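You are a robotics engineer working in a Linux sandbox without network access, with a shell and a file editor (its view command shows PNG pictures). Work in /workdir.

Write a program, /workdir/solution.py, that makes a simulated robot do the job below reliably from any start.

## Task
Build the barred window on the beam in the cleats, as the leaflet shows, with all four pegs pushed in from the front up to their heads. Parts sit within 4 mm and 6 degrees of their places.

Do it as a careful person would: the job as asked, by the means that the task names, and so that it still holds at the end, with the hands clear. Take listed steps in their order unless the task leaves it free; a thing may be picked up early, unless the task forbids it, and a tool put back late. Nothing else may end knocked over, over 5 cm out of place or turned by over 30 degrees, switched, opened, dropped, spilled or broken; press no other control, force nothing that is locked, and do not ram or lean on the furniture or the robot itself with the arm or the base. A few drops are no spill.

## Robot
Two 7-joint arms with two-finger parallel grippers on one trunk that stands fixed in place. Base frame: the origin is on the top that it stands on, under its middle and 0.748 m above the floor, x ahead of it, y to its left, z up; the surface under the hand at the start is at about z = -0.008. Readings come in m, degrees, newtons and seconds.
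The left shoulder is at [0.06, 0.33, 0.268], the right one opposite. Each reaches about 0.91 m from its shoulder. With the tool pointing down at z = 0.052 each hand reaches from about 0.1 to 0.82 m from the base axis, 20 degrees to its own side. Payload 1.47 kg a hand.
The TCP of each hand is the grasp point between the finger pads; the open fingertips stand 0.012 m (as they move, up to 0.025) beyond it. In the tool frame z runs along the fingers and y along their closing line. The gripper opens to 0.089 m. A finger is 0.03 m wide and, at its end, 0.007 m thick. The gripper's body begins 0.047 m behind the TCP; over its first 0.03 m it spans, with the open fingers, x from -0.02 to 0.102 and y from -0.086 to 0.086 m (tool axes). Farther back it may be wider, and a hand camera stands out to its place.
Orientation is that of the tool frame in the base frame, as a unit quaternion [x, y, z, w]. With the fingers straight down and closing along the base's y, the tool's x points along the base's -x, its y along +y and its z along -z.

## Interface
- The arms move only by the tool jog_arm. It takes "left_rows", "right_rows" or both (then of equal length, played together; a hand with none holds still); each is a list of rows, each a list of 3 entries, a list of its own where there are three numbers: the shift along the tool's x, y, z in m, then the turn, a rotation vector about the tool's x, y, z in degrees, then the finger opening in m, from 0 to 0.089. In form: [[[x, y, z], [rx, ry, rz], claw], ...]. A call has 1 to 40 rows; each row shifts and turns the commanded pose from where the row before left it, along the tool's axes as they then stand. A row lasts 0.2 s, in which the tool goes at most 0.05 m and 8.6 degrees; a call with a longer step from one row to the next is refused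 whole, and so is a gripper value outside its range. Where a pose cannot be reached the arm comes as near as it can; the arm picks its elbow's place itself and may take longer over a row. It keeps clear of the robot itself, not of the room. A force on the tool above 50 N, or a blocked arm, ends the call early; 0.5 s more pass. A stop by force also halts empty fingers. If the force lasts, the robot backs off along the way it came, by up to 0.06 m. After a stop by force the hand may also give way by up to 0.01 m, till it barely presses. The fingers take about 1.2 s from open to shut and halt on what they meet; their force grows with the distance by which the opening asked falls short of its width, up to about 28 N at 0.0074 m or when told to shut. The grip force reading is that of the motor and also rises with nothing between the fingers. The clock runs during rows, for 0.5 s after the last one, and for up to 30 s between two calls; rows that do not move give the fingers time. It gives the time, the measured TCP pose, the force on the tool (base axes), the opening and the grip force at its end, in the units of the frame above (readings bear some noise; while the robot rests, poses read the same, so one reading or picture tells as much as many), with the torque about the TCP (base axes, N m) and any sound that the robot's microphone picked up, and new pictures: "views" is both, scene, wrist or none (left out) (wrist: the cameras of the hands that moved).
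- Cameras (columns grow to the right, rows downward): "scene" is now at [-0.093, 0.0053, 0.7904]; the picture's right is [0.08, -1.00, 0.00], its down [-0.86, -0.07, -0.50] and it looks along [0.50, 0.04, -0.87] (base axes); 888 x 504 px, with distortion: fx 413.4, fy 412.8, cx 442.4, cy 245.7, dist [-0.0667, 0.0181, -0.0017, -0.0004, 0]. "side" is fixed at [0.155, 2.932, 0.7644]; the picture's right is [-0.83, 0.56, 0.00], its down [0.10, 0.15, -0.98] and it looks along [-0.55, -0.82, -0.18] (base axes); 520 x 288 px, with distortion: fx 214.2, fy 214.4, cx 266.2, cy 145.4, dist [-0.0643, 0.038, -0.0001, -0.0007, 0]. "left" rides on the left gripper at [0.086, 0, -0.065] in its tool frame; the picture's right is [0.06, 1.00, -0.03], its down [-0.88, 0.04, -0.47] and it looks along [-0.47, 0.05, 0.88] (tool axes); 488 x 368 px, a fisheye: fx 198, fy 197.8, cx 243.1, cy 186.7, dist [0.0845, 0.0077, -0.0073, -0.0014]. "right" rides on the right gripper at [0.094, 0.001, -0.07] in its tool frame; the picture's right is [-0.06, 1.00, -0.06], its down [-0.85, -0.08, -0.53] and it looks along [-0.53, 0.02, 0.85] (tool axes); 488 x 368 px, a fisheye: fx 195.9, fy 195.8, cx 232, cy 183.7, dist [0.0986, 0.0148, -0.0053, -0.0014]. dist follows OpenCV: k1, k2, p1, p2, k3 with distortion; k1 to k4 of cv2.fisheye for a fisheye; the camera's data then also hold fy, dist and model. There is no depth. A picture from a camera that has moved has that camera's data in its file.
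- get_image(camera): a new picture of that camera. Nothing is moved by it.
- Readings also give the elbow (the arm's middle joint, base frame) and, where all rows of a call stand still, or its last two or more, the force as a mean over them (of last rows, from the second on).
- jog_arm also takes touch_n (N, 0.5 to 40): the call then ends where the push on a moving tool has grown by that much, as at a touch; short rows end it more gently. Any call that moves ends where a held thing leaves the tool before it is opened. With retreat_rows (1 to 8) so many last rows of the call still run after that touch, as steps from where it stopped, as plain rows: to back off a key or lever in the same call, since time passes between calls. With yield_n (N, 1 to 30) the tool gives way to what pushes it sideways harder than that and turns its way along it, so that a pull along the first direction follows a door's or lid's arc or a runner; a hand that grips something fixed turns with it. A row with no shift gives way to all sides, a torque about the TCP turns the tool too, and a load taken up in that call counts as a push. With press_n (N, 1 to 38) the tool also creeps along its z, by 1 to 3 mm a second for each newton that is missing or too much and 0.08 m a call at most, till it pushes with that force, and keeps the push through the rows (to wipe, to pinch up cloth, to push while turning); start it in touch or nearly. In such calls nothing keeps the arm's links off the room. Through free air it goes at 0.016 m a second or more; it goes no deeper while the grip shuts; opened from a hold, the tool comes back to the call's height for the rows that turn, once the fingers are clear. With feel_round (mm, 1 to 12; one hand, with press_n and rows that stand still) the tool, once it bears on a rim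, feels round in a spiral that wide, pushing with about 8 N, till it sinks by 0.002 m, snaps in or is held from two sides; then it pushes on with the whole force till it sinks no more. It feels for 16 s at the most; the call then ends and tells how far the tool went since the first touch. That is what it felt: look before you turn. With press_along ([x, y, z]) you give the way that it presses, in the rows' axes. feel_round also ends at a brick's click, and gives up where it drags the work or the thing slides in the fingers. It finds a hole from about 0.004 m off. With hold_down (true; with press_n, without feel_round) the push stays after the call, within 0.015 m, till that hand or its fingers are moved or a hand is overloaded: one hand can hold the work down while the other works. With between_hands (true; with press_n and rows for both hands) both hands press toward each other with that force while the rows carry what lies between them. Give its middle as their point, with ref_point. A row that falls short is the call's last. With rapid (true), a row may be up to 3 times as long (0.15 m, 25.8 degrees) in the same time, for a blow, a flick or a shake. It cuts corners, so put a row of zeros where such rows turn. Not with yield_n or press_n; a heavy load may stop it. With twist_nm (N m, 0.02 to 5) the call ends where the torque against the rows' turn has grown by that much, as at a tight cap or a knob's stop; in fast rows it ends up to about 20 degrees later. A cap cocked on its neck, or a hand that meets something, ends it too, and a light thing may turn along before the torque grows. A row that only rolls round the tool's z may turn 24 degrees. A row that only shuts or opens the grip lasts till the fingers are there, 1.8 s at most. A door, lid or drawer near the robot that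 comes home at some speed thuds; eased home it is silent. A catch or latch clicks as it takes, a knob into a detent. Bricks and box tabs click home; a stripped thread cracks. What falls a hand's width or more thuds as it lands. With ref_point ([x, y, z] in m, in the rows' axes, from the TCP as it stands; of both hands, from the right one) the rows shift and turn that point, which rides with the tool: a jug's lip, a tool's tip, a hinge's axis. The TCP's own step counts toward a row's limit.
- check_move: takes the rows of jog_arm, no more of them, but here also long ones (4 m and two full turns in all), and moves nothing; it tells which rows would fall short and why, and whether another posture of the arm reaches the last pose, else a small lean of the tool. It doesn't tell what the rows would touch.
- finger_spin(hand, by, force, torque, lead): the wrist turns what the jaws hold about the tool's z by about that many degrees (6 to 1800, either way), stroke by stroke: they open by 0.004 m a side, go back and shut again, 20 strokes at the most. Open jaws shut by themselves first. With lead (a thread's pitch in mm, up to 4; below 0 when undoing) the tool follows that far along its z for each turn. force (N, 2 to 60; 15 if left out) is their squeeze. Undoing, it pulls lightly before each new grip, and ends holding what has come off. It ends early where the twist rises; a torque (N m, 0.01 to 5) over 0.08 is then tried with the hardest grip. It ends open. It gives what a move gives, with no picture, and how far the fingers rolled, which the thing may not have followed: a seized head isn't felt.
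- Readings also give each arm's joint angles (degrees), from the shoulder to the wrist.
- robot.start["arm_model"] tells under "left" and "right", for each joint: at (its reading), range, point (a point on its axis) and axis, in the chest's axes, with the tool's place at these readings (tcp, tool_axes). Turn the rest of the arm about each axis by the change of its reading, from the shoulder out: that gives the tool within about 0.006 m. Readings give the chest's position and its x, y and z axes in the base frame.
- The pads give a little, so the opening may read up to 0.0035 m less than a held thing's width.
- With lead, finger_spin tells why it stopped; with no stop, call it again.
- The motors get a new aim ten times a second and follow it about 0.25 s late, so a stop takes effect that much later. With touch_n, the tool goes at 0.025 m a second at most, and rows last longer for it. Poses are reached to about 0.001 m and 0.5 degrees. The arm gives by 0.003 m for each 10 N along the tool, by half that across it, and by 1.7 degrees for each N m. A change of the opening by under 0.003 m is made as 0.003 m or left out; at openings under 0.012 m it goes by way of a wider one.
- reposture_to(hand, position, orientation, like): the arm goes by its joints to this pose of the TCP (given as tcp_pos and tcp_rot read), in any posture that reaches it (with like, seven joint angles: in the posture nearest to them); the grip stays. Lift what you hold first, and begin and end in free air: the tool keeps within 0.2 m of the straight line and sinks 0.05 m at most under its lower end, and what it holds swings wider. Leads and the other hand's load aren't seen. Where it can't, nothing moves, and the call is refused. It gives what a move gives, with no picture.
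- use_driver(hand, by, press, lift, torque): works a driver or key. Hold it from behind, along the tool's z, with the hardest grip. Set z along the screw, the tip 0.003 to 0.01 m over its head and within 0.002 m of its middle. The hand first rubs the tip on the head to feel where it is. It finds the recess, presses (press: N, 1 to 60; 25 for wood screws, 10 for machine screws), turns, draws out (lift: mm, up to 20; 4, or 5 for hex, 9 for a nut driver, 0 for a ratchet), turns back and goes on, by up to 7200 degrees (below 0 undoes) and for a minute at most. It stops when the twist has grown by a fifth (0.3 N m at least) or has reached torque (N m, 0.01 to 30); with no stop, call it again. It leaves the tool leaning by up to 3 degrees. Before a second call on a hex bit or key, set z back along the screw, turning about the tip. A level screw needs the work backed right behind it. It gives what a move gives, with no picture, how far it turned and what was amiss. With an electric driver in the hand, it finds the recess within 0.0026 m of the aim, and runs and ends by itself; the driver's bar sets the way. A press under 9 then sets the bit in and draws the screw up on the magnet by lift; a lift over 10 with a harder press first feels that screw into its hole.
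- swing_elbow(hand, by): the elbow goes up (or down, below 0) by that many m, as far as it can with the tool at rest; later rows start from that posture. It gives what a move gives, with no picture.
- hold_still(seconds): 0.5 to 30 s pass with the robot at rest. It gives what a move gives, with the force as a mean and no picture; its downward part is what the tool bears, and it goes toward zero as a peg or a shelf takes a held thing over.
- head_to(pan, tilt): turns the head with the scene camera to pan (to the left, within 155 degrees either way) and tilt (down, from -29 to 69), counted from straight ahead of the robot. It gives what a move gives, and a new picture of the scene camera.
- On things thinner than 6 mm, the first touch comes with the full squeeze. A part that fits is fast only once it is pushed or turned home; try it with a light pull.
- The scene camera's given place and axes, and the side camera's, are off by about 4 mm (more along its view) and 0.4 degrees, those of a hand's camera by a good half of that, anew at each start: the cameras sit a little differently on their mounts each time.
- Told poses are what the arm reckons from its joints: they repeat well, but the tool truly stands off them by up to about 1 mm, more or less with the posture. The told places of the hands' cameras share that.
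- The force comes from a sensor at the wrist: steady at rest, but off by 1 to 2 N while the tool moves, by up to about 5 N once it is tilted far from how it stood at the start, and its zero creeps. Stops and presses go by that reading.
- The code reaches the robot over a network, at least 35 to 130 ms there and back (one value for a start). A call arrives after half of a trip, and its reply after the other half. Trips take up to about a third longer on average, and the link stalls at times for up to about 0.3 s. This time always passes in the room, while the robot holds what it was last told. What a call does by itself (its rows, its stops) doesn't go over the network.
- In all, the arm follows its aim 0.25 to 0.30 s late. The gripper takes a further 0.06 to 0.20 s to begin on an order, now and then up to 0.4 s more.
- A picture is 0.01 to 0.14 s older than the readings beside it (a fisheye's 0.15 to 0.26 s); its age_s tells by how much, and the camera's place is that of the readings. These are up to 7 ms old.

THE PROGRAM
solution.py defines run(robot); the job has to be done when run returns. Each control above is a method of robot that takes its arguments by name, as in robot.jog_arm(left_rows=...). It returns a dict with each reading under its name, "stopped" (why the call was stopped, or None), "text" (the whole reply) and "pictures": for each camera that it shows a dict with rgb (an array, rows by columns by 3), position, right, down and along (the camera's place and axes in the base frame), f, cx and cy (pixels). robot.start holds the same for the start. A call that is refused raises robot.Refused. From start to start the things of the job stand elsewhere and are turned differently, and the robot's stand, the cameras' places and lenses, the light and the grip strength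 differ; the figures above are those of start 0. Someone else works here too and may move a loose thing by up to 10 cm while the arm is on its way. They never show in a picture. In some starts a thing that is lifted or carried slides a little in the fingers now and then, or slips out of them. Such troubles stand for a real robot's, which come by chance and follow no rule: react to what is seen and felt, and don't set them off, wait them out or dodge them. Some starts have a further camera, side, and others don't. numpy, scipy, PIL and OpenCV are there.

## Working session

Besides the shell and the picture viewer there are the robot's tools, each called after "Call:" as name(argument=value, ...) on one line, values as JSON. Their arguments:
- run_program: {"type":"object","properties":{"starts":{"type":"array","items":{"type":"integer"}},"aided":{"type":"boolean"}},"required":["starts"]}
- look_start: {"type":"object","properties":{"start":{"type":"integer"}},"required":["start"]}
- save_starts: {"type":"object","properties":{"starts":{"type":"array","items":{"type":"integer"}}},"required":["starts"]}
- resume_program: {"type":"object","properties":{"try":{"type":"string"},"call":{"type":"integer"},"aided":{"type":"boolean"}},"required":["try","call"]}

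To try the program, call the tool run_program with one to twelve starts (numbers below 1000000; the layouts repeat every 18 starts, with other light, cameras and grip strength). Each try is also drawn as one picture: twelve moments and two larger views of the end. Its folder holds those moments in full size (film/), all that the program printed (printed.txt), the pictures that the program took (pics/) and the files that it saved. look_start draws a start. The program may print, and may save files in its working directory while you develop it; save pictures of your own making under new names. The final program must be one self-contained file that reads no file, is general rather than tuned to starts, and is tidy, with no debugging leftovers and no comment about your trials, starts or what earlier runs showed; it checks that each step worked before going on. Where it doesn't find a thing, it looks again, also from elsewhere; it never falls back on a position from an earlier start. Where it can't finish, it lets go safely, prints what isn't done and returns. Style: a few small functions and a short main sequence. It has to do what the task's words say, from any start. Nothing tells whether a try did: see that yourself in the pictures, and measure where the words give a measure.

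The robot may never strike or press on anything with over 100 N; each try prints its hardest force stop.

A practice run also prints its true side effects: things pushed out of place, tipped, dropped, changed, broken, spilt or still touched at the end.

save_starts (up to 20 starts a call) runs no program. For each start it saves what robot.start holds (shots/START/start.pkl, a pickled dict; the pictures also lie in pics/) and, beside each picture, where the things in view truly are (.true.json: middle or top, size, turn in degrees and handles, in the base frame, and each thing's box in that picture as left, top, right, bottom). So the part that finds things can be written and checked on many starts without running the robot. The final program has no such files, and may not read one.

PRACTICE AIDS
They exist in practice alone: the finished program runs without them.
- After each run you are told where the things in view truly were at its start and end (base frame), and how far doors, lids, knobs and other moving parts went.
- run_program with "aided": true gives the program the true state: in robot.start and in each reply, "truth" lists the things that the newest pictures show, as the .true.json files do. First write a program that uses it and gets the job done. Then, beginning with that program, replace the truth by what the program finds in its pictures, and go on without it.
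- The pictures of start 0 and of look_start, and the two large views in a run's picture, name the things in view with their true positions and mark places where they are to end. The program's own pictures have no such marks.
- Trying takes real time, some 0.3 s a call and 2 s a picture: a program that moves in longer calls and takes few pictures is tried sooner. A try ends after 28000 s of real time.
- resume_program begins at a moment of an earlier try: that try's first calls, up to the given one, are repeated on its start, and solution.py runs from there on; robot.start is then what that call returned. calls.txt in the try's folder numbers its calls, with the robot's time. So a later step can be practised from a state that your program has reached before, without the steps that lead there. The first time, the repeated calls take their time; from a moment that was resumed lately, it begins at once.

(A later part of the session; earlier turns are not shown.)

```bash
cd /workdir && cat src/k_main.py && cat src/e_arm.py
```

```text
# ---------------------------------------------------------------- the job

Step = namedtuple("Step", "kind x z entry leeway reach")  # reach: how far off the part's mates stand
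STEPS = [*(Step("post", side * POST_X, 0.115, 0.03, 0, 0) for side in SIDES),
         *(Step("bar", x, 0.115, 0.021, 0, 0) for x in BAR_X[::-1]),
         *(Step("collar", x, 0.062, 0.171, 0.138, 0.02) for x in BAR_X[[0, -1]]),
         Step("strap", 0, 0.087, 0.127, 0.088, 0.13),
         *(Step("collar", x, 0.112, 0.121, 0.088, 0.02) for x in BAR_X[[0, -1]]),
         Step("strap", 0, 0.137, 0.077, 0.038, 0.13),
         Step("top beam", 0, 0.21, 0.03, 0, 0.2),
         *(Step("peg", side * POST_X, z, 0.048, 0.033, z) for z, side in product((0.024, 0.206), SIDES))]


def place_of(site, step):
    """Pegs come from the front, all else from above."""
    y, out, kinds = (-0.033, -site.beam.pose[:3, 1], ["top beam"]) if step.kind == "peg" else (0, Z, ["bar", "post"])
    mates = [part for part in site.built
             if part.kind in kinds and np.linalg.norm((part.centre - site.point(step.x, 0))[:2]) < step.reach]
    part, entry = Part(step.kind, site.at(step.x, y, step.z), site.beam.scale), step.entry * site.beam.scale
    mouth = part.centre + (entry + ((carry(part.pose, part.corners) - part.centre) @ out).min()) * out
    cramped = min(np.linalg.norm(mouth - arm.stem[0, :3]) for arm in site.arms) < 0.23
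    hover = {"peg": 0.009, "bar": 0.042}.get(part.kind, 0.032)
    return Place(part.pose, out, entry, step.leeway * part.scale, mates, hover, mouth, 12 * cramped)


def follow_board(site, views):
    """Sees whether a push has slid the board, and if so, notes where all that is on it has gone."""
    def trial(back):
        beam = site.beam.moved(site.at(0, back, 0))
        free = [(beam, *level(beam, (6, 6, 0), (0, 0, 2)))]
        return fit(free, views, site.parts(site.beam), (9, *FAR))[0] - back, beam

    support, beam = best(map(trial, (0, 0.007, 0.014)))
    slid = beam.pose @ inverse(site.beam.pose)
    log("BOARD", round(support, 2), ((inverse(site.beam.pose) @ beam.pose)[:2, 3] * 1000).round(1), round(apart(slid, UPRIGHT)[1], 2))
    if support > 0.45 and np.abs(carry(beam.pose - site.beam.pose, beam.corners)).max() > 0.0025:
        for part in site.parts() + site.lost:
            part.pose = slid @ part.pose


def seen_out(site, part, place, views):
    """How far the views show a part to stand out of its seat; None where they don't show it on its way in."""
    def trial(out):
        guess = part.moved(pose(out * place.out) @ place.seat)
        return fit_beside(site, guess, level(guess, 2, 1.5), (), views, evidence)[0], guess.pose

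    evidence = in_sight(part.moved(place.seat), views, site.parts())
    support, seen = best(map(trial, [0] if part.kind == "bar" else np.arange(0, place.entry, 0.004)))
    log("SEEN", part.kind, round(support, 2), views and ((inverse(place.seat) @ seen)[:3, 3] * 1000).round(1), views and np.degrees(rotvec(inverse(place.seat) @ seen)).round(1)); dump(views, [part.moved(seen), site.beam], "c")
    out, aside = out_and_aside(seen, place)
    if support < (0.45 if part.kind == "peg" else 0.52) or aside > 0.005:
        return None
    part.pose = seen
    return out


def inspect(site, part, step):
    """Looks with both hands, if need be twice, how far a part stands out of its seat; None if it isn't there."""
    for slant in (0.6, RANDOM.uniform(-0.8, 0.1)):
        views, place = [], place_of(site, step)
        site.keep_out = swept(place.seat @ part.solids, (place.leeway + SLACK) * place.out)
        for arm, side in zip(site.arms, SIDES):
            views += look_at(site, arm, place.seat[:3, 3], 0.15 + 0.5 * part.corners.max(),
                             (-slant * side, 1, -0.7), (-slant * side, -1, -0.7))
        if not views:
            raise NoWay(f"the {part.kind} can't be looked at")
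        if part.kind == "peg":
            follow_board(site, views)
        if (out := seen_out(site, part, place_of(site, step), views)) is not None:
            site.keep_out = NO_BOXES
            return out
    return None


def bring_home(site, part, step):
    """Looks whether a part that was let go is in its place, and pushes it in. Tells whether it is home."""
    out, aside = out_and_aside(part.pose, place_of(site, step))
    if aside > 0.04 or (part.kind == "peg" and out > step.entry * part.scale):
        return False
    for force in (15, 20, 26, None):
        out, place = inspect(site, part, step), place_of(site, step)
        if out is None:
            return False
        if out < 0.0025 or part.kind == "bar":  # a bar that stands upright in its hole has dropped home
            site.lost.remove(part)
            site.built.append(part.moved(place.seat))
            return True
        if force:
            press_home(site, part, place, force)
    raise Trouble(f"a {part.kind} won't go home")


def plan_clearing(site, part, doubt):
    """A plan to move a part that is in the way to where it can be fetched in its turn, or None."""
    step = next(step for step in STEPS[::-1] if step.kind == part.kind)
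    return plan_stopover(site, part, place_of(site, step), doubt, set())


def carry_out(site, plan):
    logplan(site, plan)
    take(site, plan)
    (put_in if plan.place.entry else set_down)(site, plan.arm, plan.place)


def free_up(site, parts, doubt):
    """Takes away what hems in one of these parts, or drags that one out. They then have to be looked for again."""
    neighbours = [other for other, part in product(site.loose, parts)
                  if other not in parts and clearance(other.boxes()[None], part.boxes())[0] < 0.015]
    plan = cheapest((plan_clearing(site, other, doubt) for other in neighbours), np.inf)
    if plan:
        carry_out(site, plan)
    elif parts:
        with suppress(NoWay):
            drag_out(site, RANDOM.choice(parts))
    for part in parts:
        site.lose(part, doubted=not plan)


def build_in(site, step, doubt):
    """One move toward having a part in its place. Tells whether it is in."""
    kind = step.kind
    for part in [part for part in site.lost[::-1] if part.kind == kind]:
        if bring_home(site, part, step):
            return True
        look_for(site, part)
    place, hopeless = place_of(site, step), set()
    parts = sorted((part for part in site.loose if part.kind == kind),
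                   key=lambda part: np.linalg.norm(part.centre - place.seat[:3, 3]))
    plan = cheapest((plan_move(site, part, part.pose, place, doubt, hopeless) for part in parts), 2 + doubt)
    if not plan or plan.cost > 4 + 2 * doubt:
        stopover = cheapest((plan_stopover(site, part, place, doubt, hopeless) for part in parts), np.inf)
        plan = cheapest([plan, stopover], 0)
    if not plan:
        free_up(site, parts, doubt)
        raise Trouble(f"no {kind} can be gripped")
    carry_out(site, plan)
    return False


def clear_top_beam(site, doubt):
    """One move toward having the top beam where the bars won't hem it in. Tells whether it is there."""
    for part in [part for part in site.lost if part.kind == "top beam"]:
        look_for(site, part)
    for part in site.loose:
        if part.kind == "top beam" and clearance(part.cores()[None], site.frame @ WORK_SPACE)[0] < 0:
            plan = plan_clearing(site, part, doubt)
            if not plan:
                raise Trouble("there is no room for the top beam")
            carry_out(site, plan)
            return False
    return True


def empty_hands(site):
    """Sets down what a hand still holds, and notes what it has lost."""
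    site.keep_out = NO_BOXES
    for arm in site.arms:
        if arm.load:
            arm.grip(0)
            if arm.opening > 0.004:
                put_aside(site, arm)
                continue
            arm.load.pose = arm.pose @ arm.hold
            site.lose(arm.load)
            arm.load = None


def persist(site, move, *arguments):
    """Repeats a move till it tells that it is done, choosing more freely after each trouble."""
    troubles = 0
    for arm in site.arms:
        arm.refused = NO_POSTURES
    for _ in range(20):
        try:
            empty_hands(site)
            if move(site, *arguments, min(0.3 * troubles, 1.5)):
                return
        except Trouble:
            troubles += 1
            log("TROUBLE", sys.exc_info()[1])
    raise Trouble("a step kept failing")


def withdraw(site):
    """Sets down what the hands still hold and takes them clear of the work."""
    for _ in range(4):
        with suppress(Trouble):
            empty_hands(site)
            for arm in site.arms:
                make_room(site, arm)
            return
    print("Not done: the hands could not be taken clear.")


def run(robot):
    site = Site(robot)
    try:
        survey(site)
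        for step in STEPS:
            if step.kind == "bar":
                persist(site, clear_top_beam)
            persist(site, build_in, step)
    except Trouble as trouble:
        print(f"Not done ({trouble}):", ", ".join(step.kind for step in STEPS[len(site.built):]))
    if site.beam:
        withdraw(site)


# ---------------------------------------------------------------- the robot

WIDE = 0.089
DOWN = turn(Y, 180)
MAST = np.array([box((-0.05, 0.05), (-0.05, 0.05), (-0.02, 0.078)), box((-0.03, 0.075), (-0.027, 0.027), (0.078, 0.1)),
                 turn(Y, -8) @ box((-0.04, 0.03), (-0.027, 0.027), (0.1, 0.85))]
                + [box((-0.03, 0.14), (k * 0.262, k * 0.398), (-0.02, 0)) for k in SIDES])
COLUMN = np.array([turn(Z, yaw) @ box((-r, r), (-0.55 * r, 0.55 * r), z) for yaw in (0, 60, 120)
                   for r, z in ((0.062, (-0.27, -0.25)), (0.046, (-0.27, -0.05)))])
HAND_BALLS = np.array([(0, 0, -back, 0.04) for back in (0.24, 0.19, 0.14, 0.1)]
                      + [(0, k * 0.047, -0.06, 0.015) for k in SIDES] + [(0, 0, -back, 0.025) for back in (0.035, 0)]
                      + [(0.097, 0, -0.08, 0.022)])


def fingertip(opening):
    """How far the fingertips stand beyond the TCP."""
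    return np.sqrt(0.055 ** 2 - (opening / 2 - 0.009) ** 2) - 0.03


class Arm:
    """An arm with its gripper and camera: aim is the commanded pose of the tool, pose the measured one."""

    def __init__(self, robot, name):
        start = robot.start
        self.robot, self.name = robot, name
        self.chain = Chain(start["arm_model"][name], pose(start["chest position"], np.transpose(start["chest axes"])))
        self.column = pose(self.chain.shoulder) @ COLUMN
        self.stem = np.array([(*self.chain.shoulder[:2], z, 0.055) for z in np.arange(0.02, 0.27, 0.04)])
        self.read(start)
        self.aim, self.claw = self.pose, float(min(self.opening, WIDE))
        self.mount, self.camera_error = inverse(self.pose) @ camera_pose(start["pictures"][name]), np.zeros(6)
        self.load, self.hold, self.refused = None, None, NO_POSTURES

    def read(self, reply):
        keys = "tcp_pos", "tcp_rot", "wrist_force", "wrist_torque", "opening", "joint angles"
        position, rotation, force, self.torque, self.opening, joints = (
            np.array(reply[f"{self.name}_{key}"]) for key in keys)
        self.pose = pose(position, Rotation.from_quat(rotation).as_matrix())
        self.force, self.q = np.array(reply.get(f"{self.name}_mean force", force)), np.radians(joints)

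    def picture(self):
        picture = self.robot.get_image(camera=self.name)["pictures"][self.name]
        self.pose = camera_pose(picture) @ inverse(self.mount)
        return picture

    def hand(self, opening):
        """Boxes round the hand, in the tool's frame."""
        side, tip = opening / 2, fingertip(opening)
        boxes = [box((-0.022, 0.034), (-0.052, 0.052), (-0.08, -0.047)),
                 box((-0.039, 0.039), (-0.052, 0.052), (-0.29, -0.08)),
                 box((-0.062, 0.07), (-0.018, 0.018), (-0.125, -0.078)),
                 self.mount @ box((-0.015, 0.015), (-0.015, 0.015), (-0.03, 0.002))]
        for k in SIDES:
            boxes += [box((-x, x), (k * side, k * (side + y)), z) for x, y, z in (
                (0.016, 0.007, (tip - 0.042, tip)), (0.012, 0.013, (tip - 0.042, tip - 0.01)),
                (0.016, 0.026, (tip - 0.058, tip - 0.038)), (0.008, 0.056 - 0.14 * opening, (-0.085, tip - 0.052)))]
        return np.array(boxes)

    def riding(self):
        """Boxes round the hand and its load, in the tool's frame."""
        return np.vstack([self.hand(self.opening), self.hold @ self.load.solids if self.load else NO_BOXES])

    def balls(self, q):
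        """The arm with its hand and load in these postures, much as the robot reckons when it keeps clear of itself."""
        (T, links), riding = self.chain.links(q), HAND_BALLS
        if self.load:
            riding = np.vstack([riding, np.insert(carry(self.hold, self.load.spine(7)), 3, 0.01, -1)])
        return np.hstack([links, np.insert(carry(T, riding[:, :3]), 3, riding[:, 3], -1)])

    def boxes(self):
        """Boxes round the whole arm as it stands."""
        links = self.chain.links(self.q[None])[1][0]
        return np.vstack([self.column, cubes(links), self.pose @ self.hand(self.opening)])

    def rows(self, goals):
        steps = inverse(np.vstack([self.aim[None], goals[:-1]])) @ goals
        return [[step[:3, 3].tolist(), np.degrees(rotvec(step)).tolist(), self.claw] for step in steps]

    def move(self, *way, step=0.045, rest=0, **touch):
        """Takes the tool along a way, then rests for so many rows. Tells whether nothing stopped it."""
        goals = densify([self.aim, *way, *way[-1:] * rest], step)
        for chunk in np.array_split(goals, (len(goals) + 39) // 40):
            reply = self.robot.jog_arm(**{f"{self.name}_rows": self.rows(chunk)}, **touch)
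            self.read(reply)
            distance, degrees = (0, 0) if touch and not reply["stopped"] else apart(self.pose, chunk[-1])
            kept_turn = degrees < 1.5 and (not reply["stopped"] or apart(self.aim, chunk[-1])[1] < 0.01)
            self.aim = pose((self.pose if reply["stopped"] or distance > 0.003 else chunk[-1])[:3, 3],
                            (chunk[-1] if kept_turn else self.pose)[:3, :3])
            if reply["stopped"] or distance > 0.02 or degrees > 5:
                return False
        return True

    def glide(self, *way, **options):
        """A move through free air, with one correction if it ends a little off."""
        if not (self.move(*way, **options) and (np.allclose(self.aim, way[-1]) or self.move(way[-1], **options))):
            raise Trouble("the arm was stopped on its way")

    def feel(self, by, force, step=0.003):
        """Shifts the tool slowly, in one call, till it meets that force. Tells whether it got to the end."""
        return self.move(pose(by) @ self.aim, step=max(step, np.linalg.norm(by) / 39), touch_n=force)

    def push(self, by, force, torque=np.inf):
        """Shifts the tool as far as that force, or that torque about the closing line, takes it, then eases off.

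        From the first touch it goes step by step and gives way to what pushes it sideways. Where it sticks, it
        gropes round lightly in a growing circle till it sinks or is held from the side, and at last wriggles.
        """
        way, end, free_force, free_torque = unit(by), self.pose[:3, 3] + by, self.force, self.torque
        circle = carry(turn(way, 75.0 * np.arange(22)), unit(np.cross(way, X + Z))[None])[:, 0]
        spiral = np.diff(circle * np.maximum(0, np.arange(22)[:, None] - 3) ** 0.5 * 0.0014, axis=0, prepend=0)
        self.feel(by, 3, 0.002)
        least, stuck = np.inf, 0
        while stuck < 20 and (to_go := (end - self.pose[:3, 3]) @ way) > 0.001:
            felt, twisting = self.force - free_force, abs((self.torque - free_torque) @ self.pose[:3, 1])
            sideways = felt - felt @ way * way
            held = stuck > 3 and np.linalg.norm(sideways) > 4
            least, stuck = (to_go, 0) if to_go < least - 0.001 else (least, max(stuck + 1, 16 * held))
            groping = 3 < stuck < 16
            spare = min((2.5 if groping else force) + felt @ way, 25 * (torque - twisting))
            aside = (spiral[stuck] if groping else
                     0.001 * sideways / max(np.linalg.norm(sideways), 2.5) + 0.0015 * circle[stuck] * (stuck > 16))
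            if not self.feel(np.clip(0.0004 * spare, -0.003, min(to_go + 0.001, 0.003)) * way + aside, 40, 0.005):
                break
        self.feel((self.pose - self.aim)[:3, 3], 40, 0.005)

    def grip(self, opening):
        self.claw = float(opening)
        self.move(self.aim)

    def objection(self, way):
        """What the robot itself finds amiss with a way; empty if nothing."""
        try:
            reply = self.robot.check_move(**{f"{self.name}_rows": self.rows(np.array(way))})
        except self.robot.Refused:
            return "refused"
        return reply["text"] if f"{self.name} hand would fall short" in reply else ""

    def reposture(self, q):
        """Goes by the joints to a posture; tells whether the robot agreed to."""
        goal = self.chain.forward(q[None])[0][0]
        try:
            self.read(self.robot.reposture_to(
                hand=self.name, position=goal[:3, 3].tolist(), like=np.degrees(q).tolist(),
                orientation=Rotation.from_matrix(goal[:3, :3]).as_quat().tolist()))
        except self.robot.Refused:
            return False
        self.aim = goal if apart(goal, self.pose)[0] < 0.005 else self.pose
        if self.aim is not goal:
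            raise Trouble("the arm was stopped on its way")
        return True
```

```bash
cd /workdir && cat src/c_shapes.py && cat src/h_plan.py
```

```text
# ---------------------------------------------------------------- the kit
# An edge sample is a row of: point, tangent, the normals of its two faces, and a radius. With a radius,
# the point lies on the axis of a round thing and stands for that thing's outline.

def samples(points, tangents, face_a, face_b, radius=0.0):
    columns = np.broadcast_arrays(points, tangents, face_a, face_b)
    return np.column_stack([*columns, np.broadcast_to(radius, len(points))])


def line(a, b, face_a, face_b, radius=0.0):
    a, b = np.array(a, float), np.array(b, float)
    count = int(np.sqrt(np.linalg.norm(b - a)) * 30) + 1
    return samples(a + (np.arange(count)[:, None] + 0.5) / count * (b - a), unit(b - a), face_a, face_b, radius)


def block_edges(solid):
    centre, _, half = box_parts(solid)
    rows = []
    for (u, v, w), i, j in product([(X, Y, Z), (Y, Z, X), (Z, X, Y)], SIDES, SIDES):
        middle = centre + half * (i * v + j * w)
        rows.append(line(middle - half * u, middle + half * u, i * v, j * w))
    return np.vstack(rows)


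def rod_edges(a, b, radius):
    return np.vstack([line(a, b, 0 * X, 0 * X, side * radius) for side in SIDES])


def ring_edges(centre, normal, radius, hole=True, count=10):
    angles = (np.arange(count)[:, None] + 0.5) * 2 * np.pi / count
    radial = np.cos(angles) * X + np.sin(angles) * np.cross(normal, X)
    return samples(centre + radius * radial, np.cross(normal, radial), normal, normal if hole else radial)


def oblong_edges(centre, normal, x, y):
    corners = [centre + i * x * X + j * y * Y for i, j in ((1, 1), (-1, 1), (-1, -1), (1, -1))]
    return np.vstack([line(a, b, normal, normal) for a, b in zip(corners, corners[1:] + corners[:1])])


SIDES = (-1, 1)
BAR_X = 0.043 * (np.arange(6) - 2.5)
POST_X = 0.165


def beam_shape(half, face, back):
    """A beam with its holes in the face at this height."""
    solid, out = box((-half, half), (-0.025, 0.025), (face, back)), np.sign(face - back) * Z
    edges = [block_edges(solid)] + [ring_edges(x * X + face * Z, out, 0.006) for x in BAR_X]
    edges += [oblong_edges(i * POST_X * X + face * Z, out, 0.0127, 0.0087) for i in SIDES]
    edges += [ring_edges(i * POST_X * X + j * 0.025 * Y + face * Z - 0.016 * out, j * Y, 0.0042)
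              for i, j in product(SIDES, SIDES)]
    return edges, [solid]


def post_shape():
    solids = [box((-0.018, 0.018), (-0.025, 0.025), (-0.075, 0.075))]
    solids += [box((-0.0125, 0.0125), (-0.0085, 0.0085), (k * 0.075, k * 0.105)) for k in SIDES]
    edges = [block_edges(solids[0])] + [oblong_edges(k * 0.105 * Z, k * Z, 0.0103, 0.0063) for k in SIDES]
    edges += [line((i * 0.0125, j * 0.0085, k * 0.076), (i * 0.0125, j * 0.0085, k * 0.101), i * X, j * Y)
              for i, j, k in product(SIDES, repeat=3)]
    edges += [ring_edges(j * 0.0085 * Y + k * 0.091 * Z, j * Y, 0.0044, count=6) for j, k in product(SIDES, SIDES)]
    return edges, solids


def bar_shape():
    edges = [rod_edges(0 * Z, k * 0.092 * Z, 0.006) for k in SIDES]
    edges += [ring_edges(k * 0.096 * Z, k * Z, 0.0043, hole=False, count=16) for k in SIDES]
    return edges, [box((-0.006, 0.006), (-0.006, 0.006), (-0.096, 0.096))]


def collar_shape():
    edges = [rod_edges(-0.022 * Z, 0.022 * Z, 0.0097)]
    edges += [ring_edges(k * 0.0218 * Z, k * Z, 0.0096, hole=False, count=14) for k in SIDES]
    edges += [ring_edges(k * 0.0218 * Z, k * Z, 0.0064, count=6) for k in SIDES]
    return edges, [box((-0.01, 0.01), (-0.01, 0.01), (-0.022, 0.022))]


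def strap_shape():
    solid = box((-0.128, 0.128), (-0.0125, 0.0125), (-0.003, 0.003))
    return [block_edges(solid)] + [ring_edges(x * X + k * 0.003 * Z, k * Z, 0.0068)
                                   for x, k in product(BAR_X, SIDES)], [solid]


def peg_shape():
    solids = [box(*[(-0.008, 0.008)] * 3), box((-0.004, 0.004), (0.008, 0.056), (-0.004, 0.004))]
    shaft = [rod_edges(a * Y, b * Y, radius) for a, b, radius in (
        (0.009, 0.028, 0.004), (0.028, 0.046, 0.004), (0.0485, 0.0495, 0.0035), (0.0525, 0.0535, 0.0024))]
    return [block_edges(solids[0]), *shaft, ring_edges(0.056 * Y, Y, 0.0015, hole=False)], solids


SHAPES = {kind: (np.vstack(edges), np.array(solids)) for kind, (edges, solids) in {
    "beam": beam_shape(0.225, 0.04, 0), "top beam": beam_shape(0.205, -0.02, 0.02), "post": post_shape(),
    "bar": bar_shape(), "collar": collar_shape(), "strap": strap_shape(), "peg": peg_shape()}.items()}

UPRIGHT, LYING = np.eye(4), turn(Y, 90)
RESTS = {"post": [UPRIGHT, LYING, LYING @ turn(Z, 90)], "bar": [UPRIGHT, LYING], "collar": [UPRIGHT, LYING, LYING],
         "strap": [UPRIGHT], "top beam": [UPRIGHT], "peg": [turn(Z, 90)]}
TINTS = {  # log of brightness, of red over green and of green over blue, against the bench
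    "post": (-0.2, 0.2, 0.15), "top beam": (-0.1, 0.17, 0.15), "bar": (0, -0.14, -0.12), "collar": (-1, -0.1, -0.18),
    "strap": (-0.8, -0.12, -0.2), "peg": (0.4, -0.03, 0.2)}

FLOORS = np.array([box((-1.5, 1.5), (-1, 1), (-0.1, -0.009)), box((-0.437, 0.437), (-0.126, 0.2), (-0.05, 0))])
FURNITURE = np.array(
    [*FLOORS,                                                                                 # bench and board
     box((-1.5, 1.5), (0.48, 0.6), (0, 1)), box((0.785, 0.9), (-1, 1), (0, 1)),               # walls
     box((-0.415, -0.288), (-0.095, 0.095), (0, 0.04)),                                       # bar rack
     box((0.287, 0.422), (0.053, 0.113), (0, 0.028)),                                         # post rack
     box((-0.11, 0.11), (-0.077, -0.067), (0, 0.004))]                                        # peg rail
    + [box((i * 0.205, i * 0.238), (-0.039, 0.039), (0, 0.03)) for i in SIDES]                # cleats
    + [box((i * x, i * (x + 0.01)), (0.147, 0.183), (0, 0.014))                               # strap rests
       for i, x in product(SIDES, (0.061, 0.23))]
    + [box((x - 0.004, x + 0.004), (y - 0.004, y + 0.004), (0, 0.014))                        # collar pins
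       for x, y in product((0.315, 0.385), (-0.015, -0.08))])


def leaflet(middle, half):
    return shift(middle, 0.24) @ turn(X, -27) @ box((-half, half), (0, 0.2), (0, 0.32))[None]


class Part:
    """A part of the kit, at the kit's scale, where it is believed to be."""

    def __init__(self, kind, at, scale):
        self.kind, self.pose, self.scale = kind, at, scale

    @property
    def centre(self):
        return self.pose[:3, 3]

    @property
    def edges(self):
        return SHAPES[self.kind][0] * np.r_[[self.scale] * 3, [1] * 9, self.scale]

    @property
    def solids(self):
        return np.diag([self.scale] * 3 + [1]) @ SHAPES[self.kind][1]

    @property
    def corners(self):
        return carry(self.solids, CORNERS).reshape(-1, 3)

    def spine(self, count):
        """Points along the middle of the part."""
        spans = np.ptp(self.corners, axis=0)
        return np.linspace(self.corners.min(0), self.corners.max(0), 2 * count + 1)[1::2] * (spans == spans.max())

    def moved(self, to):
        return Part(self.kind, to, self.scale)

    def boxes(self):
        return self.pose @ self.solids

    def cores(self):
        """Boxes just inside the part, which hide what lies behind it."""
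        slim = 0.65 if self.kind in ("bar", "collar", "peg") else 0.9
        half = box_parts(self.solids)[2]
        return self.boxes() * np.pad(np.where(half > 0.02, 1 - 0.001 / half, slim), ((0, 0), (0, 1)),
                                     constant_values=1)[:, None]


# ---------------------------------------------------------------- choosing a grip

TILTS = range(-90, 91, 15)
GRIPS = {  # heights on the part; turns of the hand round it; its tilts; how far beyond the TCP that height is held
    "post": [((0.055, 0.03, 0), turn(Z, [0, 90]), TILTS, (0.008, 0.016, 0.023)),
             ((0,), turn(Z, [0, 90]), (-90, 90), (0.03, 0.0335, 0.035))],                       # lying against a rack
    "bar": [((0.066, 0.04, 0), [UPRIGHT], TILTS, (0.005, 0.013, 0.021, 0.023)),
            ((0.02, 0.08, 0.092), [UPRIGHT], (-90, -60, 60, 90), (0.021, 0.023))],              # hemmed in
    "collar": [((0.014, 0.004), [UPRIGHT], TILTS, (0.018, 0.021, 0.023))],
    "strap": [((0,), [UPRIGHT], (0,), (0.016, 0.02, 0.0225, 0.024))],
    "top beam": [((0,), [UPRIGHT], (0, -15, 15), (0.012, 0.024)), ((0,), turn(X, [90]), (0,), (0.034,)),
                 ((0,), shift(y=-0.01) @ turn(X, [90]), (-40, 40), (0.034,))],
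    "peg": [((0,), shift(y=-0.005) @ turn(Z, [90, -90]), (-20, -12, 0, 12, 20), (0.0235, 0.026)),  # across the head
            ((0.0074,), turn(Z, [0, 180]), (-52, 52), (0.0261,)),                               # by a corner of it
            ((0,), turn(Z, [0, 180]), (-25, 25), (0.0304,))]}
SPINS = {"post": turn(Z, [0, 180]), "bar": turn(Z, np.arange(0, 360, 15)), "collar": turn(Z, np.arange(0, 360, 15)),
         "strap": turn(Z, [0, 180]), "top beam": turn(Z, [0, 180]), "peg": turn(Y, [0, 90, 180, 270])}
FORCES = {"post": 15, "bar": 7, "collar": 7, "strap": 9, "top beam": 15, "peg": 15}  # with which parts are fitted in
STRAP_TORQUE = 0.18  # beyond this, a strap tilts in the fingers and jams
LET_GO, SLACK = 0.008, 0.004
WORK_SPACE = box((-0.4, 0.4), (-0.4, 0.25), (0, 0.1))[None]

Grip = namedtuple("Grip", "penalty tool width opening askew")
Plan = namedtuple("Plan", "cost arm part place grip take give q_take q_give")


class Place(NamedTuple):
    """Where a part is to go, and how it gets there."""
    seat: np.ndarray            # its pose when it is home
    out: np.ndarray = Z         # the direction from which it comes
    entry: float = 0            # how far out it first meets its mates
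    leeway: float = 0           # how far out it may be let go
    mates: list = ()            # the built-in parts that it goes on or in
    hover: float = 0.032        # how far short of them it stops to be looked at
    mouth: np.ndarray = 0 * Z   # the point where it meets them
    veer: float = 0             # degrees by which the hand is turned aside until then


def grips(part):
    """The ways to hold a part, with the tool's pose in the part's frame, best first.

    A peg may be taken a little askew across its head: it rolls flat against the pads.
    """
    found = []
    for rank, family in enumerate(GRIPS[part.kind]):
        rolls = (0, -12, 12) if part.kind == "peg" and not rank else (0,)
        for (i, height), (_, turned), (_, tilt), (j, depth), (k, gap), (_, roll) in product(
                *map(enumerate, [*family, (0.013, 0.007), rolls])):
            tool = shift(z=height * part.scale) @ turned @ turn(Y, 180 + tilt) @ shift(z=-depth)
            width = np.ptp(carry(part.solids[0], CORNERS) @ tool[:3, 1])
            penalty = rank + 0.25 * (i + j) + 0.6 * k + abs(tilt) / 150 + abs(roll) / 20
            found.append(Grip(penalty, tool, width, width + gap, turn(Y, roll)))
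    return sorted(found, key=lambda grip: grip.penalty)


def stand_off(part):
    """How far the hand stays back from a part before and after it holds it."""
    return {"post": 0.09, "bar": 0.09, "peg": 0.033}.get(part.kind, 0.06)


def swept(boxes, by):
    return np.vstack([pose(share * by) @ boxes for share in (0, 0.33, 0.67, 1)])


def out_and_aside(at, place):
    """How far a pose lies out of a seat, and how far to the side of the way in."""
    offset = (at - place.seat)[:3, 3]
    return offset @ place.out, np.linalg.norm(np.cross(offset, place.out))


def outside(place, gives, by):
    """The tool's poses with its load that far short of its mates.

    A hand that holds a peg from the side veers round toward the window, which keeps it clear of its arm's foot.
    """
    tools, pivot = pose((place.entry + by) * place.out) @ place.seat @ gives, pose(place.mouth + by * place.out)
    return pivot @ turn(Z, place.veer * np.cross(tools[..., :3, 2], place.out) @ Z) @ inverse(pivot) @ tools


def rate_gives(space, place, gives, opening):
    """For each pose of the tool on a part: how far out from its place it has to let go, postures and costs.

    Once the part is in the hand, less room will do.
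    """
    outs, slack = np.arange(0, place.entry + place.hover + 0.002, 0.003), SLACK * bool(space.arm.load)
    way, hand = pose(outs[:, None] * place.out)[:, None] @ place.seat @ gives, space.arm.hand(opening + LET_GO)
    way[-1] = outside(place, gives, place.hover)
    blocked = space.hand_gaps(way, hand) + slack / 4 < (0.002 if place.entry else 0)
    last = np.minimum(np.maximum.accumulate(blocked[::-1]).sum(0), len(outs) - 1)
    goals, costs = way[last, np.arange(len(gives))], np.full((len(gives), 2), np.inf)
    postures, near = np.zeros((len(gives), 2, 7)), outs[last] <= place.leeway + slack
    postures[near], costs[near] = space.rate(goals[near], hand, -slack / 4, way[-1, near])
    crossing = np.maximum(0, goals[:, 1, 2] * np.sign(space.arm.chain.shoulder[1]))  # shuts the other hand's camera out
    costs += (outs[last] / (place.leeway + SLACK) + 0.3 * (lean(-goals[:, :3, 2]) / 90) ** 2 + crossing)[:, None]
    for aside in (-0.01, 0.01) if place.entry else ():
        eyes, point = (way[-1] @ space.arm.mount)[:, :3, 3], place.mouth + 0.012 * place.out + aside * place.seat[:3, 1]
        costs += 0.2 * hidden(point, eyes, space.things)[:, None]
    return outs[last], postures, costs


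def plan_move(site, part, start, place, doubt, hopeless):
    """The cheapest arm and grip that take a part from a pose to a place, or None. With doubt, the choice varies.

    Grips that fail at either end are noted in the set hopeless, and are not tried there again.
    """
    spins, spaces, plan = SPINS[part.kind], [Space(site, arm, site.obstacles(part)) for arm in site.arms], None
    turns = spins if part.kind in ("peg", "top beam") else np.vstack([spins, turn(X, 180) @ spins])
    for (number, grip), space in product(enumerate(grips(part)), spaces):
        if plan and 1.5 * grip.penalty + 1.2 > plan.cost:
            break
        hand, ends = space.arm.hand(grip.opening), [(number, space.arm, end.tobytes()) for end in (start, place.seat)]
        if hopeless.intersection(ends) or clearance((grip.tool @ hand[:4])[None], part.solids)[0] < 0.003:
            continue
        takes, gives = turns @ grip.askew @ grip.tool, spins @ grip.tool
        q_take, take_costs = space.rate(start @ takes, hand, 0.0005, shift(z=stand_off(part)) @ start @ takes)
        slopes = np.abs(start @ takes)[:, 2, 1:2]  # of the closing line: both fingers have to pass down beside the part
        take_costs += np.where(slopes < 0.5, 10 * np.maximum(0, slopes - 0.22), np.inf)
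        _, q_give, give_costs = rate_gives(space, place, gives, grip.width)
        hopeless.update(end for end, costs in zip(ends, (take_costs, give_costs)) if np.isinf(costs).all())
        costs = (take_costs.reshape(-1, 1) + give_costs.ravel() + grip.penalty + RANDOM.uniform(0, doubt)
                 + RANDOM.uniform(0, doubt, (take_costs.size, 1))
                 + 0.08 * np.abs(q_take.reshape(-1, 1, 7) - q_give.reshape(-1, 7)).max(-1))
        i, j = np.unravel_index(costs.argmin(), costs.shape)
        if costs[i, j] < (plan.cost if plan else np.inf):
            plan = Plan(costs[i, j], space.arm, part, place, grip, takes[i // 2], gives[j // 2],
                        q_take.reshape(-1, 7)[i], q_give.reshape(-1, 7)[j])
    return plan


def cheapest(plans, good):
    """The first plan that costs less than good, else the cheapest of the first few, else None."""
    found = []
    for plan in filter(None, plans):
        found.append(plan)
        if plan.cost < good or len(found) == 6:
            break
    return min(found, key=lambda plan: plan.cost, default=None)


def free_spots(site, part, rest):
    """Poses in which a part rests on flat ground with room round it, those easiest to get at first."""
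    spots = carry(site.frame @ box((-0.68, 0.68), (-0.25, 0.36), (0, 0)), RANDOM.uniform(-1, 1, (1500, 3)))
    poses = pose(spots * (1, 1, 0)) @ turn(Z, RANDOM.uniform(0, 360, len(spots))) @ rest
    corners = carry(poses, part.corners)
    heights = ground(corners + 0.015 * unit(corners - poses[:, None, :3, 3]), site.frame @ FLOORS)
    poses[:, 2, 3] = heights[:, 0] - corners[..., 2].min(1)
    things = np.vstack([site.obstacles(part), site.frame @ WORK_SPACE if part.kind == "top beam" else NO_BOXES]
                       + [arm.column for arm in site.arms])
    tops, boxes = carry(things, CORNERS)[..., 2].max(1) - site.beam.centre[2], poses[:, None] @ part.solids
    reach = np.min([np.linalg.norm((spots - arm.chain.shoulder)[:, :2], axis=1) for arm in site.arms], 0)
    costs = (0.5 * np.linalg.norm(spots - site.beam.centre, axis=1) + np.abs(reach - 0.38)
             - 2 * clearance(boxes, things[tops > 0.07], 0.12) + RANDOM.uniform(0, 0.4, len(poses)))
    free = ((np.ptp(heights, axis=1) == 0) & (clearance(boxes, things[tops > 0.002], 0.04) > 0.035)
            & (np.abs(carry(inverse(site.beam.pose), corners)[..., :2]) < (0.7, 0.38)).all((1, 2)))
    return poses[free][np.argsort(costs[free])[:40]]


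def plan_stopover(site, part, place, doubt, hopeless):
    """A plan to set a part down at a spot from where it can be taken to its place, or None."""
    def both_legs(spot):
        plan = plan_move(site, part, part.pose, Place(spot), doubt, hopeless)
        onward = plan and plan_move(site, part, spot, place, doubt, hopeless)
        return onward and plan._replace(cost=plan.cost + onward.cost)

    spots = free_spots(site, part, LYING if part.kind in ("post", "bar") else UPRIGHT)
    return cheapest(map(both_legs, spots), 4.5 + 2 * doubt)
```

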